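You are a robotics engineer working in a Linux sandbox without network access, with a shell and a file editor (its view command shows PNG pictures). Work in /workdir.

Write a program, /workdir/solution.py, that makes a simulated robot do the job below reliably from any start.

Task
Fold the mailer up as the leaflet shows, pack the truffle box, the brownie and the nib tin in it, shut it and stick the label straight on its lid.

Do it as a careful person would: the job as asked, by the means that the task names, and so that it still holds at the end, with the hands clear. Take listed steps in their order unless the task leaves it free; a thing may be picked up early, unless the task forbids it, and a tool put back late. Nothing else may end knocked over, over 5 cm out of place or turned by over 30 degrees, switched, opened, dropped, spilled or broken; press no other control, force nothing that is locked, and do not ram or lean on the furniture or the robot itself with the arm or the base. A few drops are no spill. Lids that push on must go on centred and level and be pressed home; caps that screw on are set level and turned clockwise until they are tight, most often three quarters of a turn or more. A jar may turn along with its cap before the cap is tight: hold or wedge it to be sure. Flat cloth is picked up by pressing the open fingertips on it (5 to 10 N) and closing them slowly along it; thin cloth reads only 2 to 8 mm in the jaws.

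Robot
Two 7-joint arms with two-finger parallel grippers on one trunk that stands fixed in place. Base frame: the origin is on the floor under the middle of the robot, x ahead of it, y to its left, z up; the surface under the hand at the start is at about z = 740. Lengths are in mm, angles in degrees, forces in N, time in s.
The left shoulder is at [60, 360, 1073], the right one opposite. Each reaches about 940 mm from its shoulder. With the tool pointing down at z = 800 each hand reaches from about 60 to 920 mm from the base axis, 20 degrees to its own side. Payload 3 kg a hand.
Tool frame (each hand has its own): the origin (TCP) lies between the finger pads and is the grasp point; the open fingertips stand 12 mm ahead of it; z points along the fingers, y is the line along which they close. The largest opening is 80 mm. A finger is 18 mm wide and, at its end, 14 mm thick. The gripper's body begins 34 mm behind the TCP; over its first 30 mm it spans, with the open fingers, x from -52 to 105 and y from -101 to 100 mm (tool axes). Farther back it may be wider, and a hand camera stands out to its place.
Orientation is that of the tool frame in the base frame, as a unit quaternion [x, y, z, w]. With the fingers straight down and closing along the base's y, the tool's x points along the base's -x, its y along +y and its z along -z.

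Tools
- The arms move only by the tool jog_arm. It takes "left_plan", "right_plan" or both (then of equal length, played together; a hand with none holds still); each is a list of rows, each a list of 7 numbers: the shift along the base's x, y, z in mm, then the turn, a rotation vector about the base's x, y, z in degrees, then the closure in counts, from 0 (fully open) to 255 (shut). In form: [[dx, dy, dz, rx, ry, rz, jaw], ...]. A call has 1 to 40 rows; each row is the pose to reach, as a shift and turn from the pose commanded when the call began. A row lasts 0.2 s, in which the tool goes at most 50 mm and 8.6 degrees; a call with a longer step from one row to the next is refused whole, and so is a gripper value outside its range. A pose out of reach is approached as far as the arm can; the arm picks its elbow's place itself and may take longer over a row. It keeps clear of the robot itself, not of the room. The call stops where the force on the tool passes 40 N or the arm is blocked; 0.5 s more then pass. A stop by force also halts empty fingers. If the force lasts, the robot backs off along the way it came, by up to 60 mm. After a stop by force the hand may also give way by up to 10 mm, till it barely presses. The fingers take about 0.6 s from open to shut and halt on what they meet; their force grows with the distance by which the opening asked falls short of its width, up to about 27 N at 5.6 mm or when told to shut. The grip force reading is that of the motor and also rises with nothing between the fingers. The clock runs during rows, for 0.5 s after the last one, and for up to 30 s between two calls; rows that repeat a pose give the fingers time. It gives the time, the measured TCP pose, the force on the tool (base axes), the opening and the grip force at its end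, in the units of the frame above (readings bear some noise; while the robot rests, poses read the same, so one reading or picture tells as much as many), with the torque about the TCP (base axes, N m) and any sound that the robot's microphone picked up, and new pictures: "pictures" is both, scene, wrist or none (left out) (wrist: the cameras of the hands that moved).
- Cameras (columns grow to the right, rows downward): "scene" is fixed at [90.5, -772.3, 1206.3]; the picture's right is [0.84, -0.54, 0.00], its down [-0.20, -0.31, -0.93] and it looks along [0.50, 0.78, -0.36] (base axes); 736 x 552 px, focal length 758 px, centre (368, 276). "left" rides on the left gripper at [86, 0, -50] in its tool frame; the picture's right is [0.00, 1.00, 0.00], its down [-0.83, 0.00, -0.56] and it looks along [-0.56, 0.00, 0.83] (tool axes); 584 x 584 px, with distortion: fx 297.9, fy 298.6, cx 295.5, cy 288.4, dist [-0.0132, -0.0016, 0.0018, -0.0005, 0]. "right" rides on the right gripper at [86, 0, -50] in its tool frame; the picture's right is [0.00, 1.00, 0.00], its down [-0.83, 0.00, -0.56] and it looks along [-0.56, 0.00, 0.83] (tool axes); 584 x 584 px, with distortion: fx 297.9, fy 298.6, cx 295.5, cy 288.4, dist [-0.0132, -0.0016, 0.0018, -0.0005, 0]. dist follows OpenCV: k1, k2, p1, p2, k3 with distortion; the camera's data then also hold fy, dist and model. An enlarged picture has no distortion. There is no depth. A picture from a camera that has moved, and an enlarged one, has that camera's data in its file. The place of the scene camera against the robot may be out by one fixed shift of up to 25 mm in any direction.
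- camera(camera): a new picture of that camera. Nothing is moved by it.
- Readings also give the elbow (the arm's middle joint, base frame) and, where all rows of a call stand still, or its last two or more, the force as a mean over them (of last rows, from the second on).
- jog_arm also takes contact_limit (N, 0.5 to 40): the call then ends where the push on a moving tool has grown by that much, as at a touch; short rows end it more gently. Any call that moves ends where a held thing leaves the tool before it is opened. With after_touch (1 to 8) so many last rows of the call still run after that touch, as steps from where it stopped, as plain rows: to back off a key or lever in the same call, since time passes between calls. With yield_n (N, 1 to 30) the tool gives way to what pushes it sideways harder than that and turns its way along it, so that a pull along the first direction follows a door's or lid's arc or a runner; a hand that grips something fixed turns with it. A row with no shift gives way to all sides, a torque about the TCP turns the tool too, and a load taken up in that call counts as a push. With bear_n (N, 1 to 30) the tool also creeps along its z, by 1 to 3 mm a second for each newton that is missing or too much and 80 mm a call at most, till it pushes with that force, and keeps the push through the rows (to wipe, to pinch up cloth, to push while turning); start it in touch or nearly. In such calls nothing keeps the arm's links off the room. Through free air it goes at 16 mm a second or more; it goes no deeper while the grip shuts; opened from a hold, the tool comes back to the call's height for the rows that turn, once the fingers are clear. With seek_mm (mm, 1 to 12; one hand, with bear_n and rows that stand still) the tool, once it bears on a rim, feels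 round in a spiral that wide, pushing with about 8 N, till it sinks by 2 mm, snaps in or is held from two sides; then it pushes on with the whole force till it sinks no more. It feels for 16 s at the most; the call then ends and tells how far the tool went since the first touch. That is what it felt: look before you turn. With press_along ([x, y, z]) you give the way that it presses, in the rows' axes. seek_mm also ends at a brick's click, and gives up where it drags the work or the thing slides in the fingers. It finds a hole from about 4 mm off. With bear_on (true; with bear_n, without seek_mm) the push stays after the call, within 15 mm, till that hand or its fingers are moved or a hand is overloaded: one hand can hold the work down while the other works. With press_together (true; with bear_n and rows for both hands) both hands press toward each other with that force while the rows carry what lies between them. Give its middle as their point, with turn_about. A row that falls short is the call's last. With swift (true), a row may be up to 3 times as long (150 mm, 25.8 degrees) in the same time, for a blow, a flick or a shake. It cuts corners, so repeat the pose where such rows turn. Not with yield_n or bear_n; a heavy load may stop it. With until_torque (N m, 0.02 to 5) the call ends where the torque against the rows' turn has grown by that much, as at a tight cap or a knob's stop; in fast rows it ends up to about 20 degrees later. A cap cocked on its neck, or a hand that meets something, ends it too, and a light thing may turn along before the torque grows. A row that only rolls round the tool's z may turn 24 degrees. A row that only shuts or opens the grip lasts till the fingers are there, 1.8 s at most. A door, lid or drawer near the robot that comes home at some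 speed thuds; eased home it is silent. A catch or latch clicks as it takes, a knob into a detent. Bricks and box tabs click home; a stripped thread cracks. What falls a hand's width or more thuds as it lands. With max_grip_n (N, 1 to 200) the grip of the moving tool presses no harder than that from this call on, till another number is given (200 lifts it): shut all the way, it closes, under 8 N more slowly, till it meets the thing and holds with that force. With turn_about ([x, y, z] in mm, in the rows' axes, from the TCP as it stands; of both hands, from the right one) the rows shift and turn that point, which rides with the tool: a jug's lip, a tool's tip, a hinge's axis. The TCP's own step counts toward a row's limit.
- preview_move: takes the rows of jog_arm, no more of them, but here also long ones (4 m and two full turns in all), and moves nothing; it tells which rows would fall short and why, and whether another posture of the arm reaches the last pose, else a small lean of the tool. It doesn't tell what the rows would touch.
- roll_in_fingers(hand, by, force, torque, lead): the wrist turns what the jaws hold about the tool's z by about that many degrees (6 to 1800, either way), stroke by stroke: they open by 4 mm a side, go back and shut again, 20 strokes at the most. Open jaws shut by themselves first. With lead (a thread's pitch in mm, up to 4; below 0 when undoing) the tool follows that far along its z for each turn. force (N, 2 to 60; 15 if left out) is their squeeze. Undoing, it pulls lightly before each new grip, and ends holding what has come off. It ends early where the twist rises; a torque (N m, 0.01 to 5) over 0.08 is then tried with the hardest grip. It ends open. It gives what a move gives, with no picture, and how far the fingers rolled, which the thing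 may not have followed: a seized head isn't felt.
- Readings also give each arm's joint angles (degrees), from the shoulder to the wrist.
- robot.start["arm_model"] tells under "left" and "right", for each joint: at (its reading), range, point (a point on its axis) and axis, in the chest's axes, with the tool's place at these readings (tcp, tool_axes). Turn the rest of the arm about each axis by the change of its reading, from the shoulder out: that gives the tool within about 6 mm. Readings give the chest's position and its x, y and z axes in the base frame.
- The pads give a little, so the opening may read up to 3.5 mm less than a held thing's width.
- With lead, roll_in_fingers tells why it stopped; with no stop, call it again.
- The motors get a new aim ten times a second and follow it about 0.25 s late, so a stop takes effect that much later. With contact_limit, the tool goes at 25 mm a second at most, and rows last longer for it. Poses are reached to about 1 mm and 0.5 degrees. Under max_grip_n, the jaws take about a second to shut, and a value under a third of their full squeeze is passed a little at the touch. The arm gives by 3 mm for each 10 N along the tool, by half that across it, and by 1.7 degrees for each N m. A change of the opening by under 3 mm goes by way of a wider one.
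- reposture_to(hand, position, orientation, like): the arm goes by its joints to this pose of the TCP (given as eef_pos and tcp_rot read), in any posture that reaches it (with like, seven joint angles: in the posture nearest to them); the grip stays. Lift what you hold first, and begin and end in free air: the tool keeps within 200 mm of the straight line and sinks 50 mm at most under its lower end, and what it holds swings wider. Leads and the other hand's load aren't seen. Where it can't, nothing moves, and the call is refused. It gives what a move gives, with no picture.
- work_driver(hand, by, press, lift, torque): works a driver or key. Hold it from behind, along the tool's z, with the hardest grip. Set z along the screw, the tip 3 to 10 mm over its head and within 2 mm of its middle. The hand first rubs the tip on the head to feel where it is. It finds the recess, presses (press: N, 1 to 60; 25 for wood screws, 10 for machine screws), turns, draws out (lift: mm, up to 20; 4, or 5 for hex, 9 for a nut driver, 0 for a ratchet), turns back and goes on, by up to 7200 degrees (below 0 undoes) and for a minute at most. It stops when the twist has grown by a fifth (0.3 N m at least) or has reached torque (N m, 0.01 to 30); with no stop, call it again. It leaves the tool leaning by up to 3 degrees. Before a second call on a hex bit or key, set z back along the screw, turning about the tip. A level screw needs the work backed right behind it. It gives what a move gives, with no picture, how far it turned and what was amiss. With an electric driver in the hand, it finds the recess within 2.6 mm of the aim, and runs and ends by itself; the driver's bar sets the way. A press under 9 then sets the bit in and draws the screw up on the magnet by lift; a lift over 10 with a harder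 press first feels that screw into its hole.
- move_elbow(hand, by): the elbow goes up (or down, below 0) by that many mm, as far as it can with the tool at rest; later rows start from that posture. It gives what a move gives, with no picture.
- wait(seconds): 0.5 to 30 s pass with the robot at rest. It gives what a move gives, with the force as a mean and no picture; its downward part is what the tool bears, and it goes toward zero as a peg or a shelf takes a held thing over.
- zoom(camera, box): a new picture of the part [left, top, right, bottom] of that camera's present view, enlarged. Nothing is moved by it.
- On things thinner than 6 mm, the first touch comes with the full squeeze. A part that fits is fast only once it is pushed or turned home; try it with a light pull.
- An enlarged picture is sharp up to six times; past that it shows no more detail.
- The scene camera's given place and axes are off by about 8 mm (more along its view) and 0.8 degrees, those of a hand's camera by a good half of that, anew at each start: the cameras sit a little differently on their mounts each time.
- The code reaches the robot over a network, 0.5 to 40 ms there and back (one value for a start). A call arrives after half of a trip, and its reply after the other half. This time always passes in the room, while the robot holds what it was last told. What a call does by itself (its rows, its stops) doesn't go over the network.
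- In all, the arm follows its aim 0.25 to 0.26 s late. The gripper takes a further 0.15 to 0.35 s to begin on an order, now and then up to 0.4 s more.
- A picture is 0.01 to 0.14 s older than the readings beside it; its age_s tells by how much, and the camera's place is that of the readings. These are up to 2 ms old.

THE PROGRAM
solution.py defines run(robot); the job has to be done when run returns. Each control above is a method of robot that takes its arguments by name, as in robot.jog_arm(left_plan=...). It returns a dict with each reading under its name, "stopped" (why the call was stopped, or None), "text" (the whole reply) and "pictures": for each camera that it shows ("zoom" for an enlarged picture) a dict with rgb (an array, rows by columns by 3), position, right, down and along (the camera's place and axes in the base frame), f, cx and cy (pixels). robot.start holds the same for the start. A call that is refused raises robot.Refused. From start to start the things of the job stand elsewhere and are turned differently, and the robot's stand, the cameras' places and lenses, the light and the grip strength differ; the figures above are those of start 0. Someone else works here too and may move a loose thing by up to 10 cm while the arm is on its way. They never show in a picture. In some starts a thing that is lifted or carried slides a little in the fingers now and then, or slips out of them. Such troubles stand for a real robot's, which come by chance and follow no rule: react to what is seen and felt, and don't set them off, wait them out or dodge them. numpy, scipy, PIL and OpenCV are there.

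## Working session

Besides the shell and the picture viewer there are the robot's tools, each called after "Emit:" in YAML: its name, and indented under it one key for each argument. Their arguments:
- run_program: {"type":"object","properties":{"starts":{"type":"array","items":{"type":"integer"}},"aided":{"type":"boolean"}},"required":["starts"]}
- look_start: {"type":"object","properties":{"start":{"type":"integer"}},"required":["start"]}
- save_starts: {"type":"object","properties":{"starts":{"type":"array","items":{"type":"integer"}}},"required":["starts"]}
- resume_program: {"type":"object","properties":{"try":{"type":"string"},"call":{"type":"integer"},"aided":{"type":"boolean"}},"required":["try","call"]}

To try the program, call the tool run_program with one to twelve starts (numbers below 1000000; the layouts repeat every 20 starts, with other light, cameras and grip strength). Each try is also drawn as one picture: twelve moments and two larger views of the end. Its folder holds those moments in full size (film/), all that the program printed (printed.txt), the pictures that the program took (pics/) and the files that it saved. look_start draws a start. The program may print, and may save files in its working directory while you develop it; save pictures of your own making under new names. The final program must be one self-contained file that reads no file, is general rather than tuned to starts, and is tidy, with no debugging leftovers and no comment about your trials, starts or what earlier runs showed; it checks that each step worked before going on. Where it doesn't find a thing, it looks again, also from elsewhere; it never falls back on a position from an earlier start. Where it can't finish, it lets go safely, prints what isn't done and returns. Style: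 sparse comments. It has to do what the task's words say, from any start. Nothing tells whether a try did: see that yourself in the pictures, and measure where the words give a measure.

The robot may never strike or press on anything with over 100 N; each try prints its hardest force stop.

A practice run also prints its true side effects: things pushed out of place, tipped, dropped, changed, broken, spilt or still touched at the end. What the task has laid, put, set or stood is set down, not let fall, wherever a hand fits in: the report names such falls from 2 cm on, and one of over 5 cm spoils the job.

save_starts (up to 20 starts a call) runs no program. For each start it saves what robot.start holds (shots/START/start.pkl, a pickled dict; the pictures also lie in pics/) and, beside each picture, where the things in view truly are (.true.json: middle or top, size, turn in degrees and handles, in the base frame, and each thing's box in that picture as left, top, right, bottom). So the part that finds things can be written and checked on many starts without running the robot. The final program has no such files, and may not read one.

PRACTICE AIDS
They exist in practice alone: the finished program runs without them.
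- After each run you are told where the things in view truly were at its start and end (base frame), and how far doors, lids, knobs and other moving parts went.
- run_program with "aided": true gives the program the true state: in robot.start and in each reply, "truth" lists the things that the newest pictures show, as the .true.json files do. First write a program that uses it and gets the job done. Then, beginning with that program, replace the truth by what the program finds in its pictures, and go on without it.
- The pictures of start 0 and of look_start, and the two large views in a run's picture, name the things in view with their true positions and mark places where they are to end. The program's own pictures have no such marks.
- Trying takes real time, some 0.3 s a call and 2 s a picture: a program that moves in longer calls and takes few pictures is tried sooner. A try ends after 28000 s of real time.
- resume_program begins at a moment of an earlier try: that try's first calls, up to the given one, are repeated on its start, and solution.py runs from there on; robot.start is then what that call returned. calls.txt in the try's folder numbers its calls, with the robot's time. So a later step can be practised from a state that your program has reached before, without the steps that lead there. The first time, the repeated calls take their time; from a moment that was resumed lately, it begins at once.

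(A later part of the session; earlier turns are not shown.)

```bash
cd /workdir; cat src/e_fold.py
```

```text
# ---------------------------------------------------------------- folding

DRAG_SPOTS = [(87, 122), (-85, 105), (-85, 30), (170, 30), (170, 100), (0, 110), (0, 180), (140, 60), (87, 50), (0, 50)]


class Crease:
    """A panel that lies along `outward` when flat and rises about a line through `point`."""

    def __init__(self, point, outward):
        self.point, self.outward = point, outward

    def along(self, angle):
        return self.outward * cos(angle) + UP * sin(angle)

    def at(self, angle, radius):
        return self.point + radius * self.along(angle)

    def push(self, angle, radius, R, width=0.):
        """The tool's place with its fingertips against the panel's outer face."""
        normal, corners = self.along(angle + 90), tip_corners(R, width) - TIP * R[:, 2]
        return tip_at(self.at(angle, radius) - normal * (1.5 + (corners @ normal).max()), R)


def side_view(hand, M, v=215, z=150):
    return at_ease(hand, M(0, v * SIDE[hand], z), M.R @ sideways(hand, 55))


def beside(b, hand, M, u, v=240, z=160, R=None):
    """A pose in the free air on the hand's own side of the mailer."""
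    return at_ease(hand, M(u, v * SIDE[hand], z), b.aim[hand][1] if R is None else R)


def park(b):
    """Lifts both hands over everything, to either side of the mailer; gives their views."""
    F, ways = Frame(max(b.box['x'], 520), b.box['y'], np.clip(wrap(b.box['yaw']), -20, 20)), {}
    for hand, (p, R) in b.aim.items():
        q, Q = side_view(hand, F, 210, 290)
        ways[hand] = [at_ease(hand, vec(*p[:2], max(p[2], TABLE + 260)), R), (q, F.R @ DOWN if hand in b.load else Q)]
    b.both(ways, rest=1)
    for hand in filter(b.wound_up, SIDE):
        with tolerated(f'unwind the {hand} arm'):
            b.unwind(hand)
    return [b.view(h) for h in SIDE]


def between(first, last, step):
    return np.linspace(first, last, int(np.ceil(abs(last - first) / step)) + 1)


def square_up(b):
    """Slides the flat mailer to where both hands can work on it."""
    tools = [('left', (33, 0, 18), ry(48) @ DOWN), ('left', (0, 200, 15), sideways('left', 0, True)),
             ('right', (-125, 0, 13), DOWN), ('right', (235, -110, 15), rz(-10) @ sideways('right', 22)),
             ('right', (233, -142, 55), sideways('right', 42)), ('right', (228, -92, 35), sideways('right', 42))]
    goal = b.best_place(tools, (490, -10, 3))
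    for stroke in range(8):
        M = b.box.frame
        slack = 1 + stroke / 4
        if np.linalg.norm(M.origin - goal.origin) < 9 * slack and abs(wrap(M.yaw - goal.yaw)) < 3 * slack:
            return
        slide(b, drag_path(b, M, goal))
    raise Failed('the mailer does not slide into place')


def drag_path(b, M, goal):
    """The poses of the next stroke, along a bow that keeps clear of the other things."""
    gaps, points, t = b.room(), b.footprint(), np.linspace(0, 1, 25)[:, None]

    def path(turn, bow, t):
        yaw = M.yaw + turn * t
        middle = M(50, 0, 0)[:2] * (1 - t) + goal(50, 0, 0)[:2] * t + 4 * t * (1 - t) * bow
        return np.c_[middle - 50 * np.c_[cos(yaw), sin(yaw)], yaw]

    def cost(option):
        poses = path(*option, t)
        overhang = np.maximum(b.edge + 135 - poses[:, 0] - 50 * cos(poses[:, 2]), 0)
        return ((np.maximum(14 - gaps(points, poses), 0) ** 2 + overhang ** 2 / 4).mean()
                + (option[1] ** 2).sum() / 900 + abs(option[0]) / 4)

    turn = wrap(goal.yaw - M.yaw)
    turn, bow = min(((a, vec(x, y)) for a in (turn, turn - 360 * np.sign(turn))
                     for x in steps(105, 15) for y in steps(105, 15)), key=cost)
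    return path(turn, bow, t / np.ceil(abs(turn) / 64 + 1e-6))


def drag_tools(b, poses):
    """Where each hand presses on the blank and how it stands, in the mailer's axes."""
    first, middle, last = (Frame(*poses[k]) for k in (0, len(poses) // 2, -1))
    gaps = b.room()

    def options(s):
        for (u, v), e, roll in product(DRAG_SPOTS, (1, -1), (0, 40, -40)):
            spot, R = vec(u, v * e, 0), middle.R.T @ ry(12) @ rx(-14 * s) @ rz(roll) @ DOWN
            x = [F(*spot)[0] for F in (first, middle, last)]
            gap = gaps(HAND_POINTS @ R.T + spot + 15 * UP, poses).min()
            yield 6 * max(20 - gap, 0) + max(b.edge + 25 - min(x), 310 - min(x), max(x) - 690, 0) + abs(roll) / 4, spot, R

    def cost(pair):
        (a, p, _), (c, q, _) = pair
        span, across = np.linalg.norm(p - q), vec(*((F.R @ (p - q))[1] for F in (middle, first, last)))
        crowding = 3 * np.maximum(vec(215, 185, 185) - across, 0).sum() - 60 * across[0] / max(span, 1)
        return a + c + crowding + np.linalg.norm(p + q - (90, 0, 0)) / 20 + max(235 - span, span - 330, 0)

    return {h: option[1:] for h, option in zip(SIDE, min(product(options(1), options(-1)), key=cost))}


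def slide(b, poses):
    frames, tools = [Frame(*pose) for pose in poses], drag_tools(b, poses)

    def at(hand, F, gap):
        spot, R = F(*tools[hand][0]), F.R @ tools[hand][1]
        return over_table(tip_at(spot, R), R, 0, gap), R, 0

    start = {h: at(h, frames[0], 160) for h in SIDE}
    b.both({h: [((b.aim[h][0] + start[h][0]) / 2 + vec(0, 40 * s, 0), ry(12) @ rx(-14 * s) @ DOWN, 0), start[h]]
            for h, s in SIDE.items()}, rest=1)
    if np.linalg.norm(b.look(*SIDE).origin - frames[0].origin) > 15:
        return
    b.both({h: [at(h, frames[0], 60), (*at(h, frames[0], 6), 25)] for h in SIDE})
    b.both({h: [(None,)] for h in SIDE}, rest=4, bear_n=7.5, press_along=[0, 0, -1])
    sunk = {h: b.aim[h][0][2] - at(h, frames[0], 0)[0][2] for h in SIDE}
    length = max(np.linalg.norm(np.diff([F(*spot) for F in frames], axis=0), axis=1).sum() for spot, _ in tools.values())
    order = np.linspace(0, len(poses) - 1, int(length / 11) + 3)[1:]
    track = [Frame(*(np.interp(k, range(len(poses)), column) for column in poses.T)) for k in order]
    with tolerated('finish the stroke'):
        b.play({h: [at(h, F, sunk[h]) for F in track + track[-1:]] for h in SIDE})
    end = min(track, key=lambda F: sum(np.linalg.norm(at(h, F, 0)[0] - b.pose(h)[0]) for h in SIDE))
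    b.box.state[:3] = *end.origin[:2], end.yaw
    b.both({h: [(*at(h, end, 40), 20), at(h, end, 160)] for h in SIDE}, rest=1)
    b.look(*SIDE, rough=True)


def lift_front(b, M):
    """Both fingertips push on the front edge and climb in turn, each while the other holds it up."""
    hand, inward, opening = 'right', M.R[:, 0], 39
    half = opening / 2 + 14

    def pose(origin, u1, z1, u2, z2, lean=0):
        R = M.R @ rz(-np.degrees((u1 - u2) / 2 / half)) @ rx(np.degrees((z1 - z2) / 2 / half)) @ ry(-lean) @ DOWN
        return origin + inward * (u1 + u2) / 2 + UP * (z1 + z2) / 2 - R @ vec(-8.8, 0, TIP), R, opening

    def level(angle, lean):
        return (60 * (1 - cos(angle)) + 7 * sin(lean), 60 * sin(angle) - 7) * 2 + (lean,)

    last = (0, 0, -3.5, 0)
    p, R, _ = pose(M(-121.5, 0, .4), *last)
    b.skim(hand, p, R, opening)
    if not (b.feel(hand, inward, 14) and b.bear(hand, 8, 2, inward)):
        return False
    b.box.state[:2] += ((b.pose(hand)[0] - p) @ inward - 4.5) * inward[:2]
    for rows in ([(0, 3.5, -3, 0), (.4, 7, -3, 0), (.4, 7, .4, 0), (-3, 7, .4, 0)], [(-1.5, 7, 1.6, 7), level(20, 6)],
                 [level(26, 13), level(32, 20)], [level(40, 24), level(48, 28)], [level(56, 28), level(64, 28)]):
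        origin, last = b.aim[hand][0] - pose(0, *last)[0], rows[-1]
        if not b.play({hand: [pose(origin, *row) for row in rows + rows[-1:]]},
                      bear_n=8 if last[1] < 42 else 6, press_along=list(inward)):
            return False
        if np.linalg.norm(b.force(hand)) < 1.6:
            return False
    return True


def fold_front(b):
    box, M = b.box, b.box.frame
    holder, pusher = ry(48) @ DOWN, ry(-28) @ DOWN
    b.both({'left': [(M(60, 150, 150), M.R @ ry(30) @ DOWN, 80)],
            'right': [(*at_ease('right', M(-120, -130, 150), M.R @ DOWN), 39)]})
    for _ in range(8):
        b.both({'left': [(M(33, 0, 110), M.R @ holder)], 'right': [(M(-145, 0, 90), M.R @ DOWN)]}, rest=1)
        M = b.look(*SIDE)
        if box['front'] > 62:
            return b.go('right', (M(-125, -20, 115),), beside(b, 'right', M, -70, 160, 130), beside(b, 'right', M, -60, 240, 160))
        b.hold_down('left', M(33, 0, 0), M.R @ holder, pull=-.7 * M.R[:, 0])
        M = b.look_again('right')
        angle = box['front']
        if angle > 22:
            b.go('right', (M(-145, 0, 30), M.R @ pusher), step=15)
            push_front(b, M, M.R @ pusher, angle - 14)
        elif lift_front(b, M):
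            push_front(b, b.box.frame, M.R @ pusher, 66)
        else:
            box.expect('front', 14, 10)
            b.go('right', (b.pose('right')[0] + M.R @ vec(-15, 0, 15),))
        b.let_go('left', 30)
    raise Failed('the front wall does not come up')


def push_front(b, M, R, start):
    """Takes the wall far past upright, so that it springs back to about upright."""
    wall = Crease(M(-56.5, 0, 1.5), -M.R[:, 0])
    b.box.expect('front', 52, 16)
    b.go('right', *[(wall.push(a, np.interp(a, [70, 94], [55, 48]), R, 39), R) for a in between(start, 140, 8)], rest=10)
    b.go('right', *[(wall.push(a, 48, R, 39),) for a in between(126, 62, 16)], (M(-125, 0, 62),))


def lift_edge(b, crease, R, angle, stages):
    """Friction on the right fingertips carries the lid's edge up along its arc."""
    hand, radius, corners = 'right', 159, tip_corners(R)
    low = corners[corners[:, 2] < corners[:, 2].min() + .5]
    low = low[low @ crease.outward < (low @ crease.outward).min() + .5].mean(0)
    p = crease.at(angle, radius) + 6 * crease.outward - low
    p[2] = max(TABLE + .6 - low[2], p[2] - 14)
    b.skim(hand, p, R, 0)
    if not (b.feel(hand, -crease.outward, 16) and b.bear(hand, stages[0][1], 2, -crease.outward)):
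        return False
    for goal, push in stages:
        if goal < angle + 3:
            continue
        p, rise = b.aim[hand][0], crease.at(goal, radius) - crease.at(angle, radius)
        borne = b.play({hand: [(p + rise * k, R, 0) for k in (.5, 1, 1)]},
                       bear_n=push, press_along=list(-crease.along((goal + angle) / 2)))
        angle = goal
        if not borne or b.force(hand) @ crease.along(angle) < 1.8:
            return False
    return True


def lid_rise(box):
    return box['back'] + .62 * box['lid']


def raise_lid(b):
    """A first lift leaves the lid's edge a little off the table, where a second one gets a better hold."""
    box, M, hand = b.box, b.box.frame, 'right'
    tool = rz(-10) @ sideways(hand, 22)
    b.both({hand: [(*beside(b, hand, M, -40, z=200), 0), (M(170, -200, 170), M.R @ tool)],
            'left': [(M(-12, 35, 120), M.R @ ry(-12) @ DOWN, 80)]}, rest=1)
    M = b.look(*SIDE)
    for _ in range(7):
        angle = lid_rise(box)
        if angle > 17:
            return
        if not b.holding('left'):
            b.hold_down('left', M(-12, 35, 0), M.R @ ry(-12) @ DOWN, pull=.27 * M.R[:, 0])
            M = b.look_again(hand)
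        back, R = Crease(M(56.5, -105, 1.5), M.R[:, 0]), M.R @ tool
        b.go(hand, (M(240, -120, 90), R))
        if angle < 2.5:
            lift_edge(b, back, R, 0, [(4, 8), (9, 8), (15, 7), (22, 6), (29, 5), (35, 5)])
            box.expect('back', 5, 4)
        elif lift_edge(b, back, R, angle, [(12, 5), (22, 5), (34, 4), (46, 4), (56, 4)]):
            offset = b.aim[hand][0] - back.at(56, 159)
            b.go(hand, *[(offset + back.at(a, 159),) for a in (62, 68, 74)], rest=10)
            b.go(hand, *[(offset + back.at(a, 159),) for a in (66, 58, 50, 43)])
            box.expect('back', 25, 10)
        else:
            box.expect('back', 12, 10)
        b.go(hand, (b.aim[hand][0] + M.R @ vec(14, -5, 8),), (b.aim[hand][0] + M.R @ vec(20, -50, 30),),
             (M(170, -200, 170),), rest=1)
        box.expect('lid', 0, 2)
        M = b.look(hand, slack=3)
    raise Failed('the lid does not come up')


def fold_back(b):
    """Takes the back wall far past upright, so that it springs back to about upright."""
    raise_lid(b)
    box, M, hand = b.box, b.box.frame, 'right'
    if 'left' in b.pressing:
        b.let_go('left', 120)
    b.both({'left': [(*beside(b, 'left', M, -20, 200, 130, M.R @ sideways('left', 0, True)), 76)],
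            hand: [(M(170, -200, 170), M.R @ sideways(hand, 42), 0)]}, step=30, rest=1)
    M = b.look(*SIDE)
    b.hold_down('left', M(0, 200, 0), M.R @ sideways('left', 0, True), 76)
    M = b.look_again(hand)
    R, Q = M.R @ sideways(hand, 42), M.R @ rz(-10) @ ry(28) @ DOWN
    corner = min(tip_corners(R), key=lambda c: c @ M.R @ vec(1, 0, 1))

    def under(a):
        u, z = (165 * cos(a) + 1.5 / sin(a), 165 * sin(a) - 24) if a < 90 else (
            141 * cos(a) + 1.5 * sin(a), 141 * sin(a) - 1.5 * cos(a))
        return M(56.5 + u, -83, 1.5 + z) - corner, R

    def on(a, radius, k=1.):
        S = join(split(R, hand) * (1 - k) + split(Q, hand) * k)
        return Crease(M(56.5, min(-80 + 80 * k, -52), 1.5), M.R[:, 0]).push(a, radius, S), S

    first = np.clip(lid_rise(box) - 7, 11, 22)
    p = under(first)[0]
    b.go(hand, (p + M.R @ vec(8, -70, 45), R), (p + M.R @ vec(8, -50, 20),), (p,), step=25)
    box.expect('back', 70, 22)
    b.go(hand, *[under(a) for a in between(first + 6, 126, 7)])
    b.go(hand, *[on(127 + 7 * k, 140 - 15 * k, k) for k in np.linspace(0, 1, 15)[1:]])
    b.go(hand, *[on(a, radius) for a, radius in ((135, 105), (136, 85), (137, 68), (138, 58), (139, 48))])
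    b.go(hand, *[on(a, 48) for a in np.linspace(143, 159, 5)], rest=1)
    b.call('wait', seconds=6)
    b.go(hand, on(140, 49), on(125, 54), (M(62, -52, 110), Q), (M(95, -60, 175), M.R @ rz(-10) @ ry(10) @ DOWN),
         (M(95, -200, 200),), beside(b, hand, M, 40, 260, 200, M.R @ DOWN), step=25)
    b.let_go('left', 40)
    box.expect('front', box['front'], 6)
    for side in SIDE:
        box.expect(f'{side} back ear', -10, 9)
    b.both({hand: [side_view(hand, M, 240, 170)], 'left': [beside(b, 'left', M, 0, 215, 150)]}, rest=1)
    b.look(*SIDE)
    if box['back'] < 72:
        raise Failed('the back wall does not stay up')


def wall_grip(hand, M, up=0.):
    return M(-56.5, 66 * SIDE[hand], 47 + up), M.R @ sideways(hand, 18, True)


def take_hold(b, hand, goal):
    """One hand pinches the front wall, sets the mailer at the goal and presses it on the table."""
    box, M, s, other = b.box, b.box.frame, SIDE[hand], OTHER[hand]
    R = wall_grip(hand, M)[1]
    turned = bool(abs(split(b.aim[hand][1], hand)[3] - split(R, hand)[3]) > 30)
    b.both({hand: [(*beside(b, hand, M, -60, R=R), 50)] * turned + [(M(-56, 84 * s, 130), R, 50)],
            other: [beside(b, other, M, -40), (*side_view(other, M), 36)]}, rest=1)
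    M = b.look(*SIDE)
    p, R = wall_grip(hand, M)
    sag = M.R[:, 0] * np.clip(-36 * cos(box['front']), -16, 0)
    b.go(hand, (M(-56.5, 75 * s, 90) + sag, R), (p + sag / 2,), (p, None, 0), rest=3)
    b.take(hand, 'front wall', 1)
    box.expect('front', 90, 1.5)
    box.expect('back', box['back'], 5)
    b.go(other, side_view(other, M), rest=1)
    M = b.look_again(other)
    carry(b, hand, M, goal, side_view(other, goal))
    b.press(hand, 13)
    return b.look(other)


def carry(b, hand, M, goal, escort):
    n = int(max(np.linalg.norm(goal.origin - M.origin) / 15, abs(goal.yaw - M.yaw) / 3)) + 1
    path = b.rows(hand, [wall_grip(hand, M, 3)])
    path += [(*wall_grip(hand, Frame(*(M.origin + (goal.origin - M.origin) * k)[:2], M.yaw + wrap(goal.yaw - M.yaw) * k), 3), 0)
             for k in np.linspace(0, 1, n + 1)[1:]]
    b.box.state[:3] = *goal.origin[:2], goal.yaw
    b.play({hand: path + [(*wall_grip(hand, goal), 0)] * 2, OTHER[hand]: b.rows(OTHER[hand], [escort], 17)})


def release(b, hand):
    del b.load[hand]
    b.go(hand, (b.pose(hand)[0], None, 44), rest=2)
    b.shift(hand, 85 * UP)


def squeeze_flap(b, hand, spot, R, behind, dwell):
    """Sweeps a flap round its crease and flattens it on its panel; spot(d, r) is d ahead of the panel, r out."""
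    def at(ahead, out, width=36):
        return tip_at(spot(ahead - width / 2 - 7, out), R), R, width

    for _ in range(3):
        b.go(hand, at(-behind, 72), at(-behind, 33))
        b.go(hand, at(0, 33), at(14, 27), at(24, 13), at(26, 0), at(21, -14), step=8, rest=1)
        b.go(hand, (*at(11, -14, 5)[:2], 0, 3), rest=dwell)
        doubled = 3.2 < b.width(hand) < 12
        b.go(hand, (*at(25, -14), 4), rest=1)
        b.go(hand, at(25, 55), at(15, 72), step=15)
        if doubled:
            return
    raise Failed('a flap does not fold')


def ear_tool(hand, end):
    """At the back the hand is rolled a little, so that its camera stays behind the lid's wing."""
    R = sideways(hand, 65)
    return rotmat(9 * (end > 0) * np.cross(R[:, 0], (1, 0, 0))) @ R


def fold_ears(b, hand, M):
    s = SIDE[hand]
    for wall, end in (('front', -1), ('back', 1)):
        ear, R = f'{hand} {wall} ear', M.R @ ear_tool(hand, end)
        if ear in b.done:
            continue
        if b.aim[hand][0][2] > TABLE + 70:
            b.go(hand, (tip_at(M(end * 100, 175 * s, 90), R), R, 36))
        b.box.expect(ear, 45, 22)
        squeeze_flap(b, hand, lambda d, r: M(end * (59.5 - d), (94.7 + r) * s, 32 + end), R, 28 + 4 * end, 5 + 3 * end)
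        b.box.expect(ear, 90, 3)
        b.box.expect('back', b.box['back'], 5)
        b.done.add(ear)
    if b.aim[hand][0][2] < TABLE + 70:
        b.go(hand, (b.aim[hand][0] + M.R @ vec(-30, 0, 50), M.R @ sideways(hand, 60)))


def raise_flap(b, hand):
    """The holding hand rocks the mailer so that a finger gets under the side flap."""
    box, M, s, other = b.box, b.box.frame, SIDE[hand], OTHER[hand]
    far = 99.5 if f'{other} wall' in b.done else 226

    def at(v, z):
        R = M.R @ sideways(hand, 45)
        return tip_at(M(-36, v * s, z), R), R, 0

    def rocked(height):
        (p, R), pivot = wall_grip(other, M), M(0, -far * s, 0)
        Q = M.R @ rx(s * np.degrees(height / (226 + far))) @ M.R.T
        return pivot + Q @ (p - pivot) + 2 * UP, Q @ R

    b.go(hand, at(225, 90), at(247, 70), rest=1)
    M = b.look(hand, slack=3)
    b.go(hand, at(247, 14))
    b.go(other, rocked(56), step=8, turn=2.5, rest=1)
    b.go(hand, at(211, 14), step=15)
    box.expect(f'{hand} outer', 30, 14)
    b.play({other: b.rows(other, [rocked(0)], 6, 2), hand: b.rows(hand, [at(205, 20)], 2)})
    b.press(other, 13)
    arc = [at(98 + 108 * cos(a) + 6 * sin(a), 108 * sin(a)) for a in range(22, 83, 10)]
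    b.go(hand, *arc)
    b.go(hand, *arc[-2:1:-1], at(215, 75), at(225, 130), rest=1)
    for hinge in ('top', 'inner'):
        box.expect(f'{hand} {hinge}', 1.5, 2)
    b.look(hand, slack=3)
    if box[f'{hand} outer'] < 22:
        raise Failed('the side flap does not come up')


def roll_wall(b, hand, M):
    """With the jaws across the wall, one finger stands the flap up and rolls it over the ears."""
    s, R = SIDE[hand], M.R @ DOWN

    def at(v, z):
        return M(-6, (v + 38) * s, z + TIP), R, 48

    b.go(hand, at(220, 130), at(212, 62))
    for hinge, angle in (('outer', 80), ('top', 60), ('inner', 60)):
        b.box.expect(f'{hand} {hinge}', angle, 20)
    b.go(hand, at(195, 64), at(165, 86), at(135, 98), at(100, 102), step=12)
    b.go(hand, *[at(98.5 - 48 * sin(a), 66 + 40 * cos(a)) for a in range(15, 91, 15)], step=12)
    b.go(hand, at(43, 50), at(43, 23), step=8)


def seat_tabs(b, hand, M):
    """The jaws bring the two tabs over their slots and the palm presses them home."""
    def at(width, z=23):
        return M(-6, (np.clip(97 + width / 4, 99.7, 104) - max(width + 1, 9.6) / 2) * SIDE[hand], z + TIP), M.R @ DOWN, width

    b.go(hand, at(34), at(34), at(22), at(22), at(12), at(0), rest=5)
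    for _ in range(3):
        b.bear(hand, 12, 5, max_grip_n=5)
        for grip in (4, 3, 2):
            b.bear(hand, 24, 6, max_grip_n=grip)
            if b.clicks >= 2:
                break
        b.sync(hand)
        b.go(hand, (None, None, 15), rest=2, max_grip_n=200)
        b.sync(hand)
        b.bear(hand, 24, 6)
        if b.clicks >= 2:
            b.done.add(f'{hand} wall')
            b.clicks = 0
            for hinge in ('outer', 'top', 'inner', 'front ear', 'back ear'):
                b.box.expect(f'{hand} {hinge}', 90, 0)
            break
        b.go(hand, at(15, 22), at(15, 22), at(0, 22), rest=5)
    b.go(hand, at(19, 40), at(19, 80), (M(-12, 150 * SIDE[hand], 115),), beside(b, hand, M, -30, 220, 150), step=25)
    if f'{hand} wall' not in b.done:
        raise Failed('the tabs do not click into their slots')


def side_place(b, hand):
    s, other = SIDE[hand], OTHER[hand]
    tools = [(other, (-56.5, -v * s, z), sideways(other, 18, True)) for v, z in ((66, 47), (84, 130))]
    tools += [(hand, (u, v * s, 37), ear_tool(hand, u))
              for u, v in ((-108, 178), (-108, 139), (-58, 92), (116, 178), (116, 139), (85, 125), (58, 92))]
    tools += [(hand, (-36, v * s, z), sideways(hand, 45)) for v, z in ((255, 23), (220, 23), (234, 130))]
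    tools += [(hand, (-6, v * s, z), DOWN) for v, z in ((250, 74), (258, 142), (82, 30))]
    return b.best_place(tools, (480, -30 * s, 0))


def fold_side(b, hand):
    box, other = b.box, OTHER[hand]
    if f'{hand} wall' not in b.done:
        fold_ears(b, hand, take_hold(b, other, side_place(b, hand)))
        if box[f'{hand} outer'] < 22:
            raise_flap(b, hand)
        roll_wall(b, hand, box.frame)
        seat_tabs(b, hand, box.frame)
    box.expect('back', 90, 2)
    box.expect('lid', box['lid'], 5)
    if other in b.load and f'{other} wall' in b.done:
        goal = packing_place(b, (470, 0, -5))
        carry(b, other, box.frame, goal, beside(b, hand, goal, -30, 250))
    if other in b.load:
        release(b, other)
```

```bash
cd /workdir; cat src/f_pack.py
```

```text
# ---------------------------------------------------------------- packing, shutting, labelling

# width, height of the grip over the thing's foot, grip force
GRIPS = {'brownie': (34, 19, 7), 'truffle box': (40, 34, 12), 'nib tin': (45, 22, 12)}
# where the hand lets go: across the box, how high, and its lean, which keeps the outer finger off the wall
BERTHS = {'brownie': (6, 32, 0), 'truffle box': (50, 42, 12), 'nib tin': (-44, 37.5, -5)}
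CORNERS = [(56, 138), (-56, 98)]
LABEL_TOOL = rz(-12) @ rx(54) @ DOWN


def packing_place(b, favourite):
    tools = [('left', p, DOWN) for p in ((-45, 265, 90), (-35, 160, 100), (-8, 50, 135), (-5, -45, 40))]
    tools += [(h, (-56.5, v * s, z), sideways(h, 18, True)) for h, s in SIDE.items() for v, z in ((66, 47), (84, 130))]
    tools += [('right', (0, -275, 170), sideways('right', 55))]
    return b.best_place(tools, favourite, [(u, v, t.state[:2], 150) for t in b.unpacked() for u, v in CORNERS])


def shutting_place(b):
    tools = [(h, (u, v * s, z), sideways(h, lean)) for h, s in SIDE.items() for u, v, z, lean in
             ((-5, 107, 73, 84), (-5, 187, 100, 84), (116, 162, 92, 78), (116, 128, 92, 78), (58, 90, 92, 78))]
    return b.best_place(tools + [('right', (-30, -20, 80), sideways('right', 0, True))], (480, 10, 0))


def move_to(b, hand, goal):
    """Slides the folded mailer to the goal, unless it is about there."""
    M = b.box.frame
    if np.linalg.norm(goal.origin - M.origin) > 22 or abs(wrap(goal.yaw - M.yaw)) > 7:
        put_back(b)
        take_hold(b, hand, goal)
        release(b, hand)


def lane(b, p, near, far):
    """The left hand's way from the mailer's front round its lid towards a point, between two heights."""
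    M = b.box.frame
    u, v, _ = M.local(p)
    return [beside(b, 'left', M, -45, 265, near, M.R @ DOWN), beside(b, 'left', M, u, max(v, 265), far, M.R @ DOWN)]


def grip_pose(thing, height, most=20):
    """The hand over a thing; close to the shoulder the wrist leans away, so that the arm need not fold up."""
    F = Frame(*thing.state[:2], (thing.name != 'nib tin') * (wrap(thing['yaw'] + 20, 180) - 20))
    p = F(-5, 0, height)
    axis = np.cross(UP, p - SHOULDER['left'])
    for lean in range(0, most + 1, 2):
        R = rotmat(lean * axis / np.linalg.norm(axis)) @ F.R @ DOWN
        if stretch('left', p, R[:, 2]) > FOLDED - 15:
            break
    return p, R


def seen(thing, views, share=.4):
    """Whether the thing is about where it was; its place is brought up to date."""
    before = thing.state.copy()
    thing.slack[:] = 10, 10, 10 * (thing.name != 'nib tin'), 0, 0
    if thing.fit(views, (20, 14, 8, 5, 3, 3))[0] > share and np.linalg.norm(thing.state[:2] - before[:2]) < 20:
        return True
    thing.state = before
    return False


def seek(b):
    """Finds the mailer, the board and the goods anew, since one of them is not where it was."""
    views = [b.view('left')] + park(b)
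    b.look(views=views[1:], rough=True)
    views += b.station(590, 300, 34)
    b.find(b.board, views, b.box, share=.15)
    for good in b.unpacked():
        good.state[3:], good.slack[3:] = (6, 0), 0
        b.find(good, views, share=.15)
        on_board = np.all(np.abs(b.board.frame.local(good.frame.origin))[:2] < (130, 70))
        good.expect('z', 3 if within(b.box.frame, good) else 12 * on_board, 0)
    park(b)


def pick_up(b, thing):
    hand = 'left'
    width, grip, force = GRIPS[thing.name]
    b.both({hand: lane(b, thing.frame.origin, 130, 135), 'right': [(*side_view('right', b.box.frame, 275, 170), 80)]})
    for height in (140, thing['z'] + grip + 50):
        b.go(hand, (*grip_pose(thing, height), 80), rest=1)
        if not seen(thing, [b.view(hand)]):
            seek(b)
            raise Failed(f'the {thing.name} is not where it was')
    p, R = grip_pose(thing, thing['z'] + grip, 14)
    p[2] = max(p[2], over_table(p, R, width + 22, thing['z'] + 2)[2])
    b.go(hand, (p + 40 * UP, R, width + 22), rest=2)
    if not b.go(hand, (p,), step=5, rest=1, contact_limit=5):
        raise Failed(f'the fingers do not get round the {thing.name}')
    b.go(hand, (None, None, width + 4), rest=1, max_grip_n=force)
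    b.go(hand, (None, None, 0), rest=7)
    b.take(hand, thing.name, width - 14)
    b.go(hand, (p + 15 * UP, None, None, 8), (vec(*p[:2], TABLE + grip + 60),), step=20)


def set_down(b, thing):
    hand, M = 'left', b.box.frame
    (width, grip, _), (v, z, lean) = GRIPS[thing.name], BERTHS[thing.name]
    b.both({hand: [*lane(b, b.aim[hand][0], grip + 75, grip + 60)[::-1], (M(-25, v, grip + 76),)],
            'right': [side_view('right', M, 275, 170)]}, step=30, rest=1)
    M = b.look_again('right')
    p, held, twin = b.pose(hand)[0], vec(-5, 0, grip), copy.deepcopy(thing)
    twin.state[:] = *(p - M.R @ held)[:2], M.yaw, p[2] - held[2] - TABLE, 0
    twin.slack[:] = 5, 5, 2 * (thing.name != 'nib tin'), 4, 6
    if twin.fit([b.view(hand), b.view('right')], (20, 12, 8, 5, 3))[0] > .35:
        held = (p - twin.frame(0, 0, twin['z'])) @ M.R
    u, z, R = np.clip(4 + held[0], -14, -1), max(z, held[2] + 4), M.R @ rx(lean) @ DOWN
    b.go(hand, (M(u, v, grip + 78), R), rest=1)
    for _ in range(3):
        b.go(hand, (M(u, v, z),), step=5, rest=1, contact_limit=4)
        height = M.local(b.pose(hand)[0])[2]
        if height < max(z + 3.5, held[2] + 19):
            break
        v, left_at = v + 4 * np.sign(lean), v
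        b.go(hand, (M(u, left_at, height + 8), R), (M(u, v, height + 8),), step=4, rest=1)
    else:
        raise Failed(f'the {thing.name} does not go in')
    del b.load[hand]
    thing.state[:] = *M(u - held[0], v + grip * sin(lean), 0)[:2], M.yaw, 3, 0
    b.go(hand, (None, None, width + 7), rest=5)
    b.go(hand, (M(u, v - 35 * sin(lean), 95),), step=25)


def check_packed(b, thing):
    """Looks at a packed thing from above; the first is pushed over if it leaves no room for the others."""
    hand, berth, half = 'left', BERTHS[thing.name][0], GRIPS[thing.name][0] / 2
    for _ in range(3):
        M = b.box.frame
        b.go(hand, (M(-8, np.clip(M.local(thing.frame.origin)[1], -50, 50), 135), M.R @ DOWN, 80), rest=1, max_grip_n=200)
        if not (seen(thing, [b.view(hand)], .3) and within(b.look('right'), thing)):
            b.go(hand, beside(b, hand, M, -45, 265, 135))
            seek(b)
            raise Failed(f'the {thing.name} is not seen in the mailer')
        M = b.box.frame
        u, v, _ = M.local(thing.frame.origin)
        if thing is not b.goods[0] or abs(v - berth) < 8:
            break
        side = np.sign(v - berth)
        u, v = np.clip(u, -20, -1), np.clip(v + side * (half + 22 + 10 * abs(sin(thing['yaw'] - M.yaw))), -64, 64)
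        b.go(hand, (M(u, v, 85), M.R @ rx(14 * side) @ DOWN, 0), (M(u, v, 50),), step=20, rest=1)
        if b.go(hand, (M(u, v, 27),), step=5, contact_limit=4):
            b.go(hand, (M(u, berth + side * (half + 13), 27),), step=4, rest=1)
            thing.state[:2] = M(M.local(thing.frame.origin)[0], berth, 0)[:2]
        b.go(hand, (b.pose(hand)[0] + M.R @ vec(0, 4 * side, 3), None, None, 4), (M(u, v, 90),))
    b.done.add(thing.name)
    b.go(hand, beside(b, hand, M, -45, 265, 135))


def pack(b, thing):
    if not within(b.box.frame, thing):
        move_to(b, 'right', packing_place(b, (*b.box.state[:2], wrap(b.box['yaw']))))
        if 'left' not in b.load:
            pick_up(b, thing)
        set_down(b, thing)
    else:
        M = b.box.frame
        b.both({'left': lane(b, M.origin, 135, 135)[:1], 'right': [side_view('right', M, 275, 170)]})
    check_packed(b, thing)


def hold_rim(b, hand, M):
    s, R = SIDE[hand], M.R @ sideways(hand, 84)
    corner = R @ vec(-8.8, 0, TIP)
    b.go(hand, (M(-5, 175 * s, 100) - corner, R, 56), (M(-5, 135 * s, 73) - corner,),
         (M(-5, 95.5 * s, 69) - corner, None, None, 12))
    b.press(hand, 20)


def leave_rim(b, hand, M):
    p = b.pose(hand)[0]
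    b.go(hand, (p + M.R @ vec(0, 2 * SIDE[hand], 16), None, None, 8), (p + M.R @ vec(0, 90 * SIDE[hand], 30),), step=25)


def fold_wing(b, hand, M):
    wing = f'{hand} wing'
    if wing not in b.done:
        squeeze_flap(b, hand, lambda d, r: M(56.5 - d, (87 + r * (.88 if r > 0 else 1)) * SIDE[hand], 89),
                     M.R @ sideways(hand, 78), 30, 5)
        b.box.expect(wing, 94, 3)
        b.done.add(wing)


def lid_way(lean):
    return vec(-sin(lean), 0, cos(lean))


def tuck_crease(lean):
    return vec(56.5, 0, 62.5) + 109.5 * lid_way(lean)


def fold_tuck(b, M):
    box, hand = b.box, 'right'

    def at(lean, fold, v=70, width=0):
        Q = ry(-lean - fold)
        return M(*(tuck_crease(lean) + Q @ vec(0, -v, 41 + (v - 70) * .2))), M.R @ Q @ sideways(hand, 77), width

    box.expect('lid', box['lid'], 5)
    b.go(hand, (M(20, -210, 170),), at(box['back'] + box['lid'] - 90, box['tuck'], 160, 50), rest=1)
    b.look(hand, slack=1.5)
    lean, fold = box['back'] + box['lid'] - 90, box['tuck']
    b.go(hand, at(lean, fold, 70, 50), step=20)
    b.go(hand, at(lean, fold), rest=3)
    if b.width(hand) < 1:
        raise Failed('the tuck flap was missed')
    box.expect('tuck', 59, 12)
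    b.go(hand, *[at(lean - a / 10, a) for a in between(fold + 5, 114, 4.7)], rest=1)
    b.call('wait', seconds=5)
    b.go(hand, *[at(lean - (a - 60) / 6, a) for a in between(114, 62, 7)])
    b.go(hand, at(lean, 62, 70, 22), rest=2)
    b.go(hand, at(lean, 62, 160, 22), (M(40, -220, 170), M.R @ sideways(hand, 70)), step=25, rest=1)
    b.look(hand, slack=1.5)
    if box['tuck'] < 45:
        raise Failed('the tuck flap does not stay bent')


def close_lid(b, M):
    """One finger rides behind the lid and one on the tuck flap, which they steer in behind the front wall."""
    hand, R = 'right', M.R @ sideways('right', 0, True)

    def behind(lean, back, width=56):
        p = tuck_crease(lean) - back * lid_way(lean) + 1.5 * lid_way(lean - 90)
        return M(*(p + vec(-width / 2, -20, TIP))), R, width

    def roof(lean, fold):
        span = vec(-56, 0, 0) - 1.5 * (lid_way(lean + fold - 90) - lid_way(lean - 90))
        return behind(lean, np.linalg.solve(np.c_[lid_way(lean), lid_way(lean + fold)][::2], span[::2])[0])

    b.go(hand, (*beside(b, hand, M, 20, 250, 200, M.R @ sideways(hand, 30)), 80), beside(b, hand, M, 30, 230, 260, R),
         (behind(-12, 8, 80)[0] + 75 * UP,))
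    b.box.expect('lid', 50, 25)
    b.go(hand, *[behind(a, np.interp(a, [10, 50], [8, 14]), 80) for a in range(-12, 51, 4)], step=20)
    b.go(hand, *[behind(50, 14, width) for width in (74, 68, 62, 56, 56)])
    marks = np.array([(50, 56), (51, 75), (52, 90), (54, 105), (55, 114), (60, 114), (67, 109)])
    for first, last in zip(marks, marks[1:]):
        b.go(hand, *[roof(*mark) for mark in np.linspace(first, last, int((np.abs(last - first) / (2, 4)).max()) + 2)[1:]])
    b.go(hand, *[behind(*mark) for mark in ((69, 50), (71, 42), (74, 34), (78, 28), (82, 25))])
    b.go(hand, *[behind(a, 24) for a in (84, 86, 88)])
    b.press(hand, 10)
    b.call('wait', seconds=3)
    b.go(hand, (b.aim[hand][0] + 20 * UP, None, None, 8), (M(-10, -40, 190),))


def shut(b):
    if 'left wing' not in b.done:
        move_to(b, 'left', shutting_place(b))
    box, M = b.box, b.box.frame
    b.both({h: [beside(b, h, M, -40), (*side_view(h, M), 56)] for h in SIDE}, rest=1)
    M = b.look(*SIDE)
    if 'left wing' not in b.done:
        hold_rim(b, 'right', M)
        M = b.look_again('left')
        fold_wing(b, 'left', M)
    hold_rim(b, 'left', M)
    if 'right' in b.pressing:
        leave_rim(b, 'right', M)
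    else:
        M = b.look_again('right')
    if box['tuck'] < 45:
        fold_tuck(b, M)
    if 'right wing' not in b.done:
        b.go('right', (M(70, -190, 105),))
        fold_wing(b, 'right', box.frame)
    close_lid(b, box.frame)
    leave_rim(b, 'left', M)
    b.go('left', side_view('left', M), rest=1)
    box.expect('lid', 90, 20)
    box.expect('tuck', 89, 3)
    b.look(*SIDE)
    if box['lid'] + box['back'] < 168:
        raise Failed('the lid does not stay shut')
    for hinge in ('back', 'lid'):
        box.expect(hinge, 90, 1)


def peel_label(b):
    label, hand = b.label, 'right'
    for _ in range(4):
        L = label.frame
        b.go(hand, (vec(*b.aim[hand][0][:2], TABLE + 200),), (L(0, 0, 190), L.R @ DOWN, 80), rest=1)
        view = b.view(hand)
        if label.fit([view], (20, 14, 8, 5, 3, 3))[0] > .6 and np.linalg.norm(label.frame.origin - L.origin) < 20:
            break
        views = [view] + park(b)
        b.find(label, views, b.leaflet)
        place_feeder(b, views)
        park(b)
    else:
        raise Failed('the label is not seen clearly')
    L = label.frame
    b.go(hand, (L(-60, -120, 150), L.R @ rx(30) @ DOWN), (L(-42, -70, 98), L.R @ LABEL_TOOL, 26), (L(-37, -48, 87),))
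    b.go(hand, (L(-33, -27, 80),), step=5, rest=1)
    b.go(hand, (None, None, 0), rest=4)
    b.take(hand, 'label', -1)
    b.go(hand, (L(-40, -24, 93),), (L(-110, -21, 103),), step=6)
    b.go(hand, (L(-130, -20, 160),))


def label_tool(F, z):
    """The right hand's pose with the label's far corner so high over the lid."""
    return F(*(vec(40, 8, 63.5 + z) + rz(-12) @ rx(-36) @ rz(12) @ vec(-73, -55, 0))), F.R @ LABEL_TOOL


def aim_label(b):
    """Shows the held label to the left camera, before the lid; gives the frame that lays it straight."""
    M = b.box.frame
    F = Frame(*M(0, 50, 0)[:2], M.yaw)
    b.go('right', label_tool(M, 70), label_tool(F, 20), rest=1)
    M, usual = b.look_again('left'), vec(-2, -13.5, 102)
    label, views = make_block('label', pale, 80, 56, .5, usual[2], rz(-12)[:, 0]), [b.view('left')]
    label.state[:], label.slack[:] = (*F(*usual)[:2], F.yaw + 7, usual[2], -38), (5, 4, 6, 2, 2)
    share, size = label.fit(views, (10, 7, 5, 3, 3))
    if share < .3 or size < 12:
        del b.load['right']
        raise Failed('the label is not seen in the fingers')
    off = np.clip(F.local(label.frame.origin) - usual - (6, 1.5, 0), -8, 8)
    return Frame(*M(*-off)[:2], M.yaw + np.clip(1.5 - wrap(label['yaw'] - F.yaw), -10, 10))


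def stick_label(b):
    """The right hand lays the label's far corner on the lid, where a left finger pins it before the jaws open."""
    M, tool = b.box.frame, rz(-30) @ sideways('left', 24, True)
    if 'right' not in b.load:
        peel_label(b)
    b.go('left', (*at_ease('left', M(24, 200, 215), M.R @ tool), 0), rest=1)
    b.look('left')
    F, M = aim_label(b), b.box.frame
    corners = tip_corners(M.R @ tool)
    corner = corners[corners[:, 2] < corners[:, 2].min() + .5].mean(0)

    def finger(z, v=-4):
        return M(26, v, 63 + z) - corner, M.R @ tool, 0

    b.both({'right': [label_tool(F, 14)], 'left': [finger(40, 60)]}, rest=1)
    b.both({'right': [label_tool(F, 0)], 'left': [finger(14)]}, step=5, rest=1)
    b.go('left', finger(3), step=3, rest=1)
    del b.load['right']
    b.done.add('label')
    b.both({'right': [(None, None, 16), (None, None, 28), (label_tool(F, -2)[0], None, 38)],
            'left': [finger(0), finger(-2)]}, step=1.5, rest=2)
    b.bear('left', 8, 5)
    b.shift('right', M.R @ vec(0, -35, 3), step=4)
    b.go('right', (b.aim['right'][0] + M.R @ vec(-20, -90, 80),), side_view('right', M, 260, 170))
    b.let_go('left', 60)


def smooth_label(b):
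    label, M = b.label, b.box.frame
    b.both({'left': [(M(20, 0, 170), M.R @ DOWN, 22)], 'right': [side_view('right', M, 275, 170)]}, rest=1)
    M = b.look(*SIDE)
    label.colour, label.state[:], label.slack[:] = pale, (*M(0, -20, 0)[:2], M.yaw, 62, 0), (8, 8, 5, 1.5, 2)
    views = [b.view(h) for h in SIDE]
    label.scan(label.scorer(views), x=steps(12, 4), y=steps(12, 4), yaw=steps(10, 5))
    if label.fit(views)[0] < .35:
        raise Failed('the label is not seen on the lid')
    L = label.frame
    for u in (29, 10, -10, -29):
        b.go('left', (L(u, 0, 72 + TIP), L.R @ DOWN), (L(u, 0, 65.5 + u / 30 + TIP), None, None, 6))
        b.bear('left', 5, 6)
        b.go('left', (b.pose('left')[0] + 10 * UP,))
    b.go('left', (M(0, 60, 200),), beside(b, 'left', M, -20, 230, 220))
    if abs(wrap(L.yaw - M.yaw, 180)) > 6:
        print('The label sits askew.')
```

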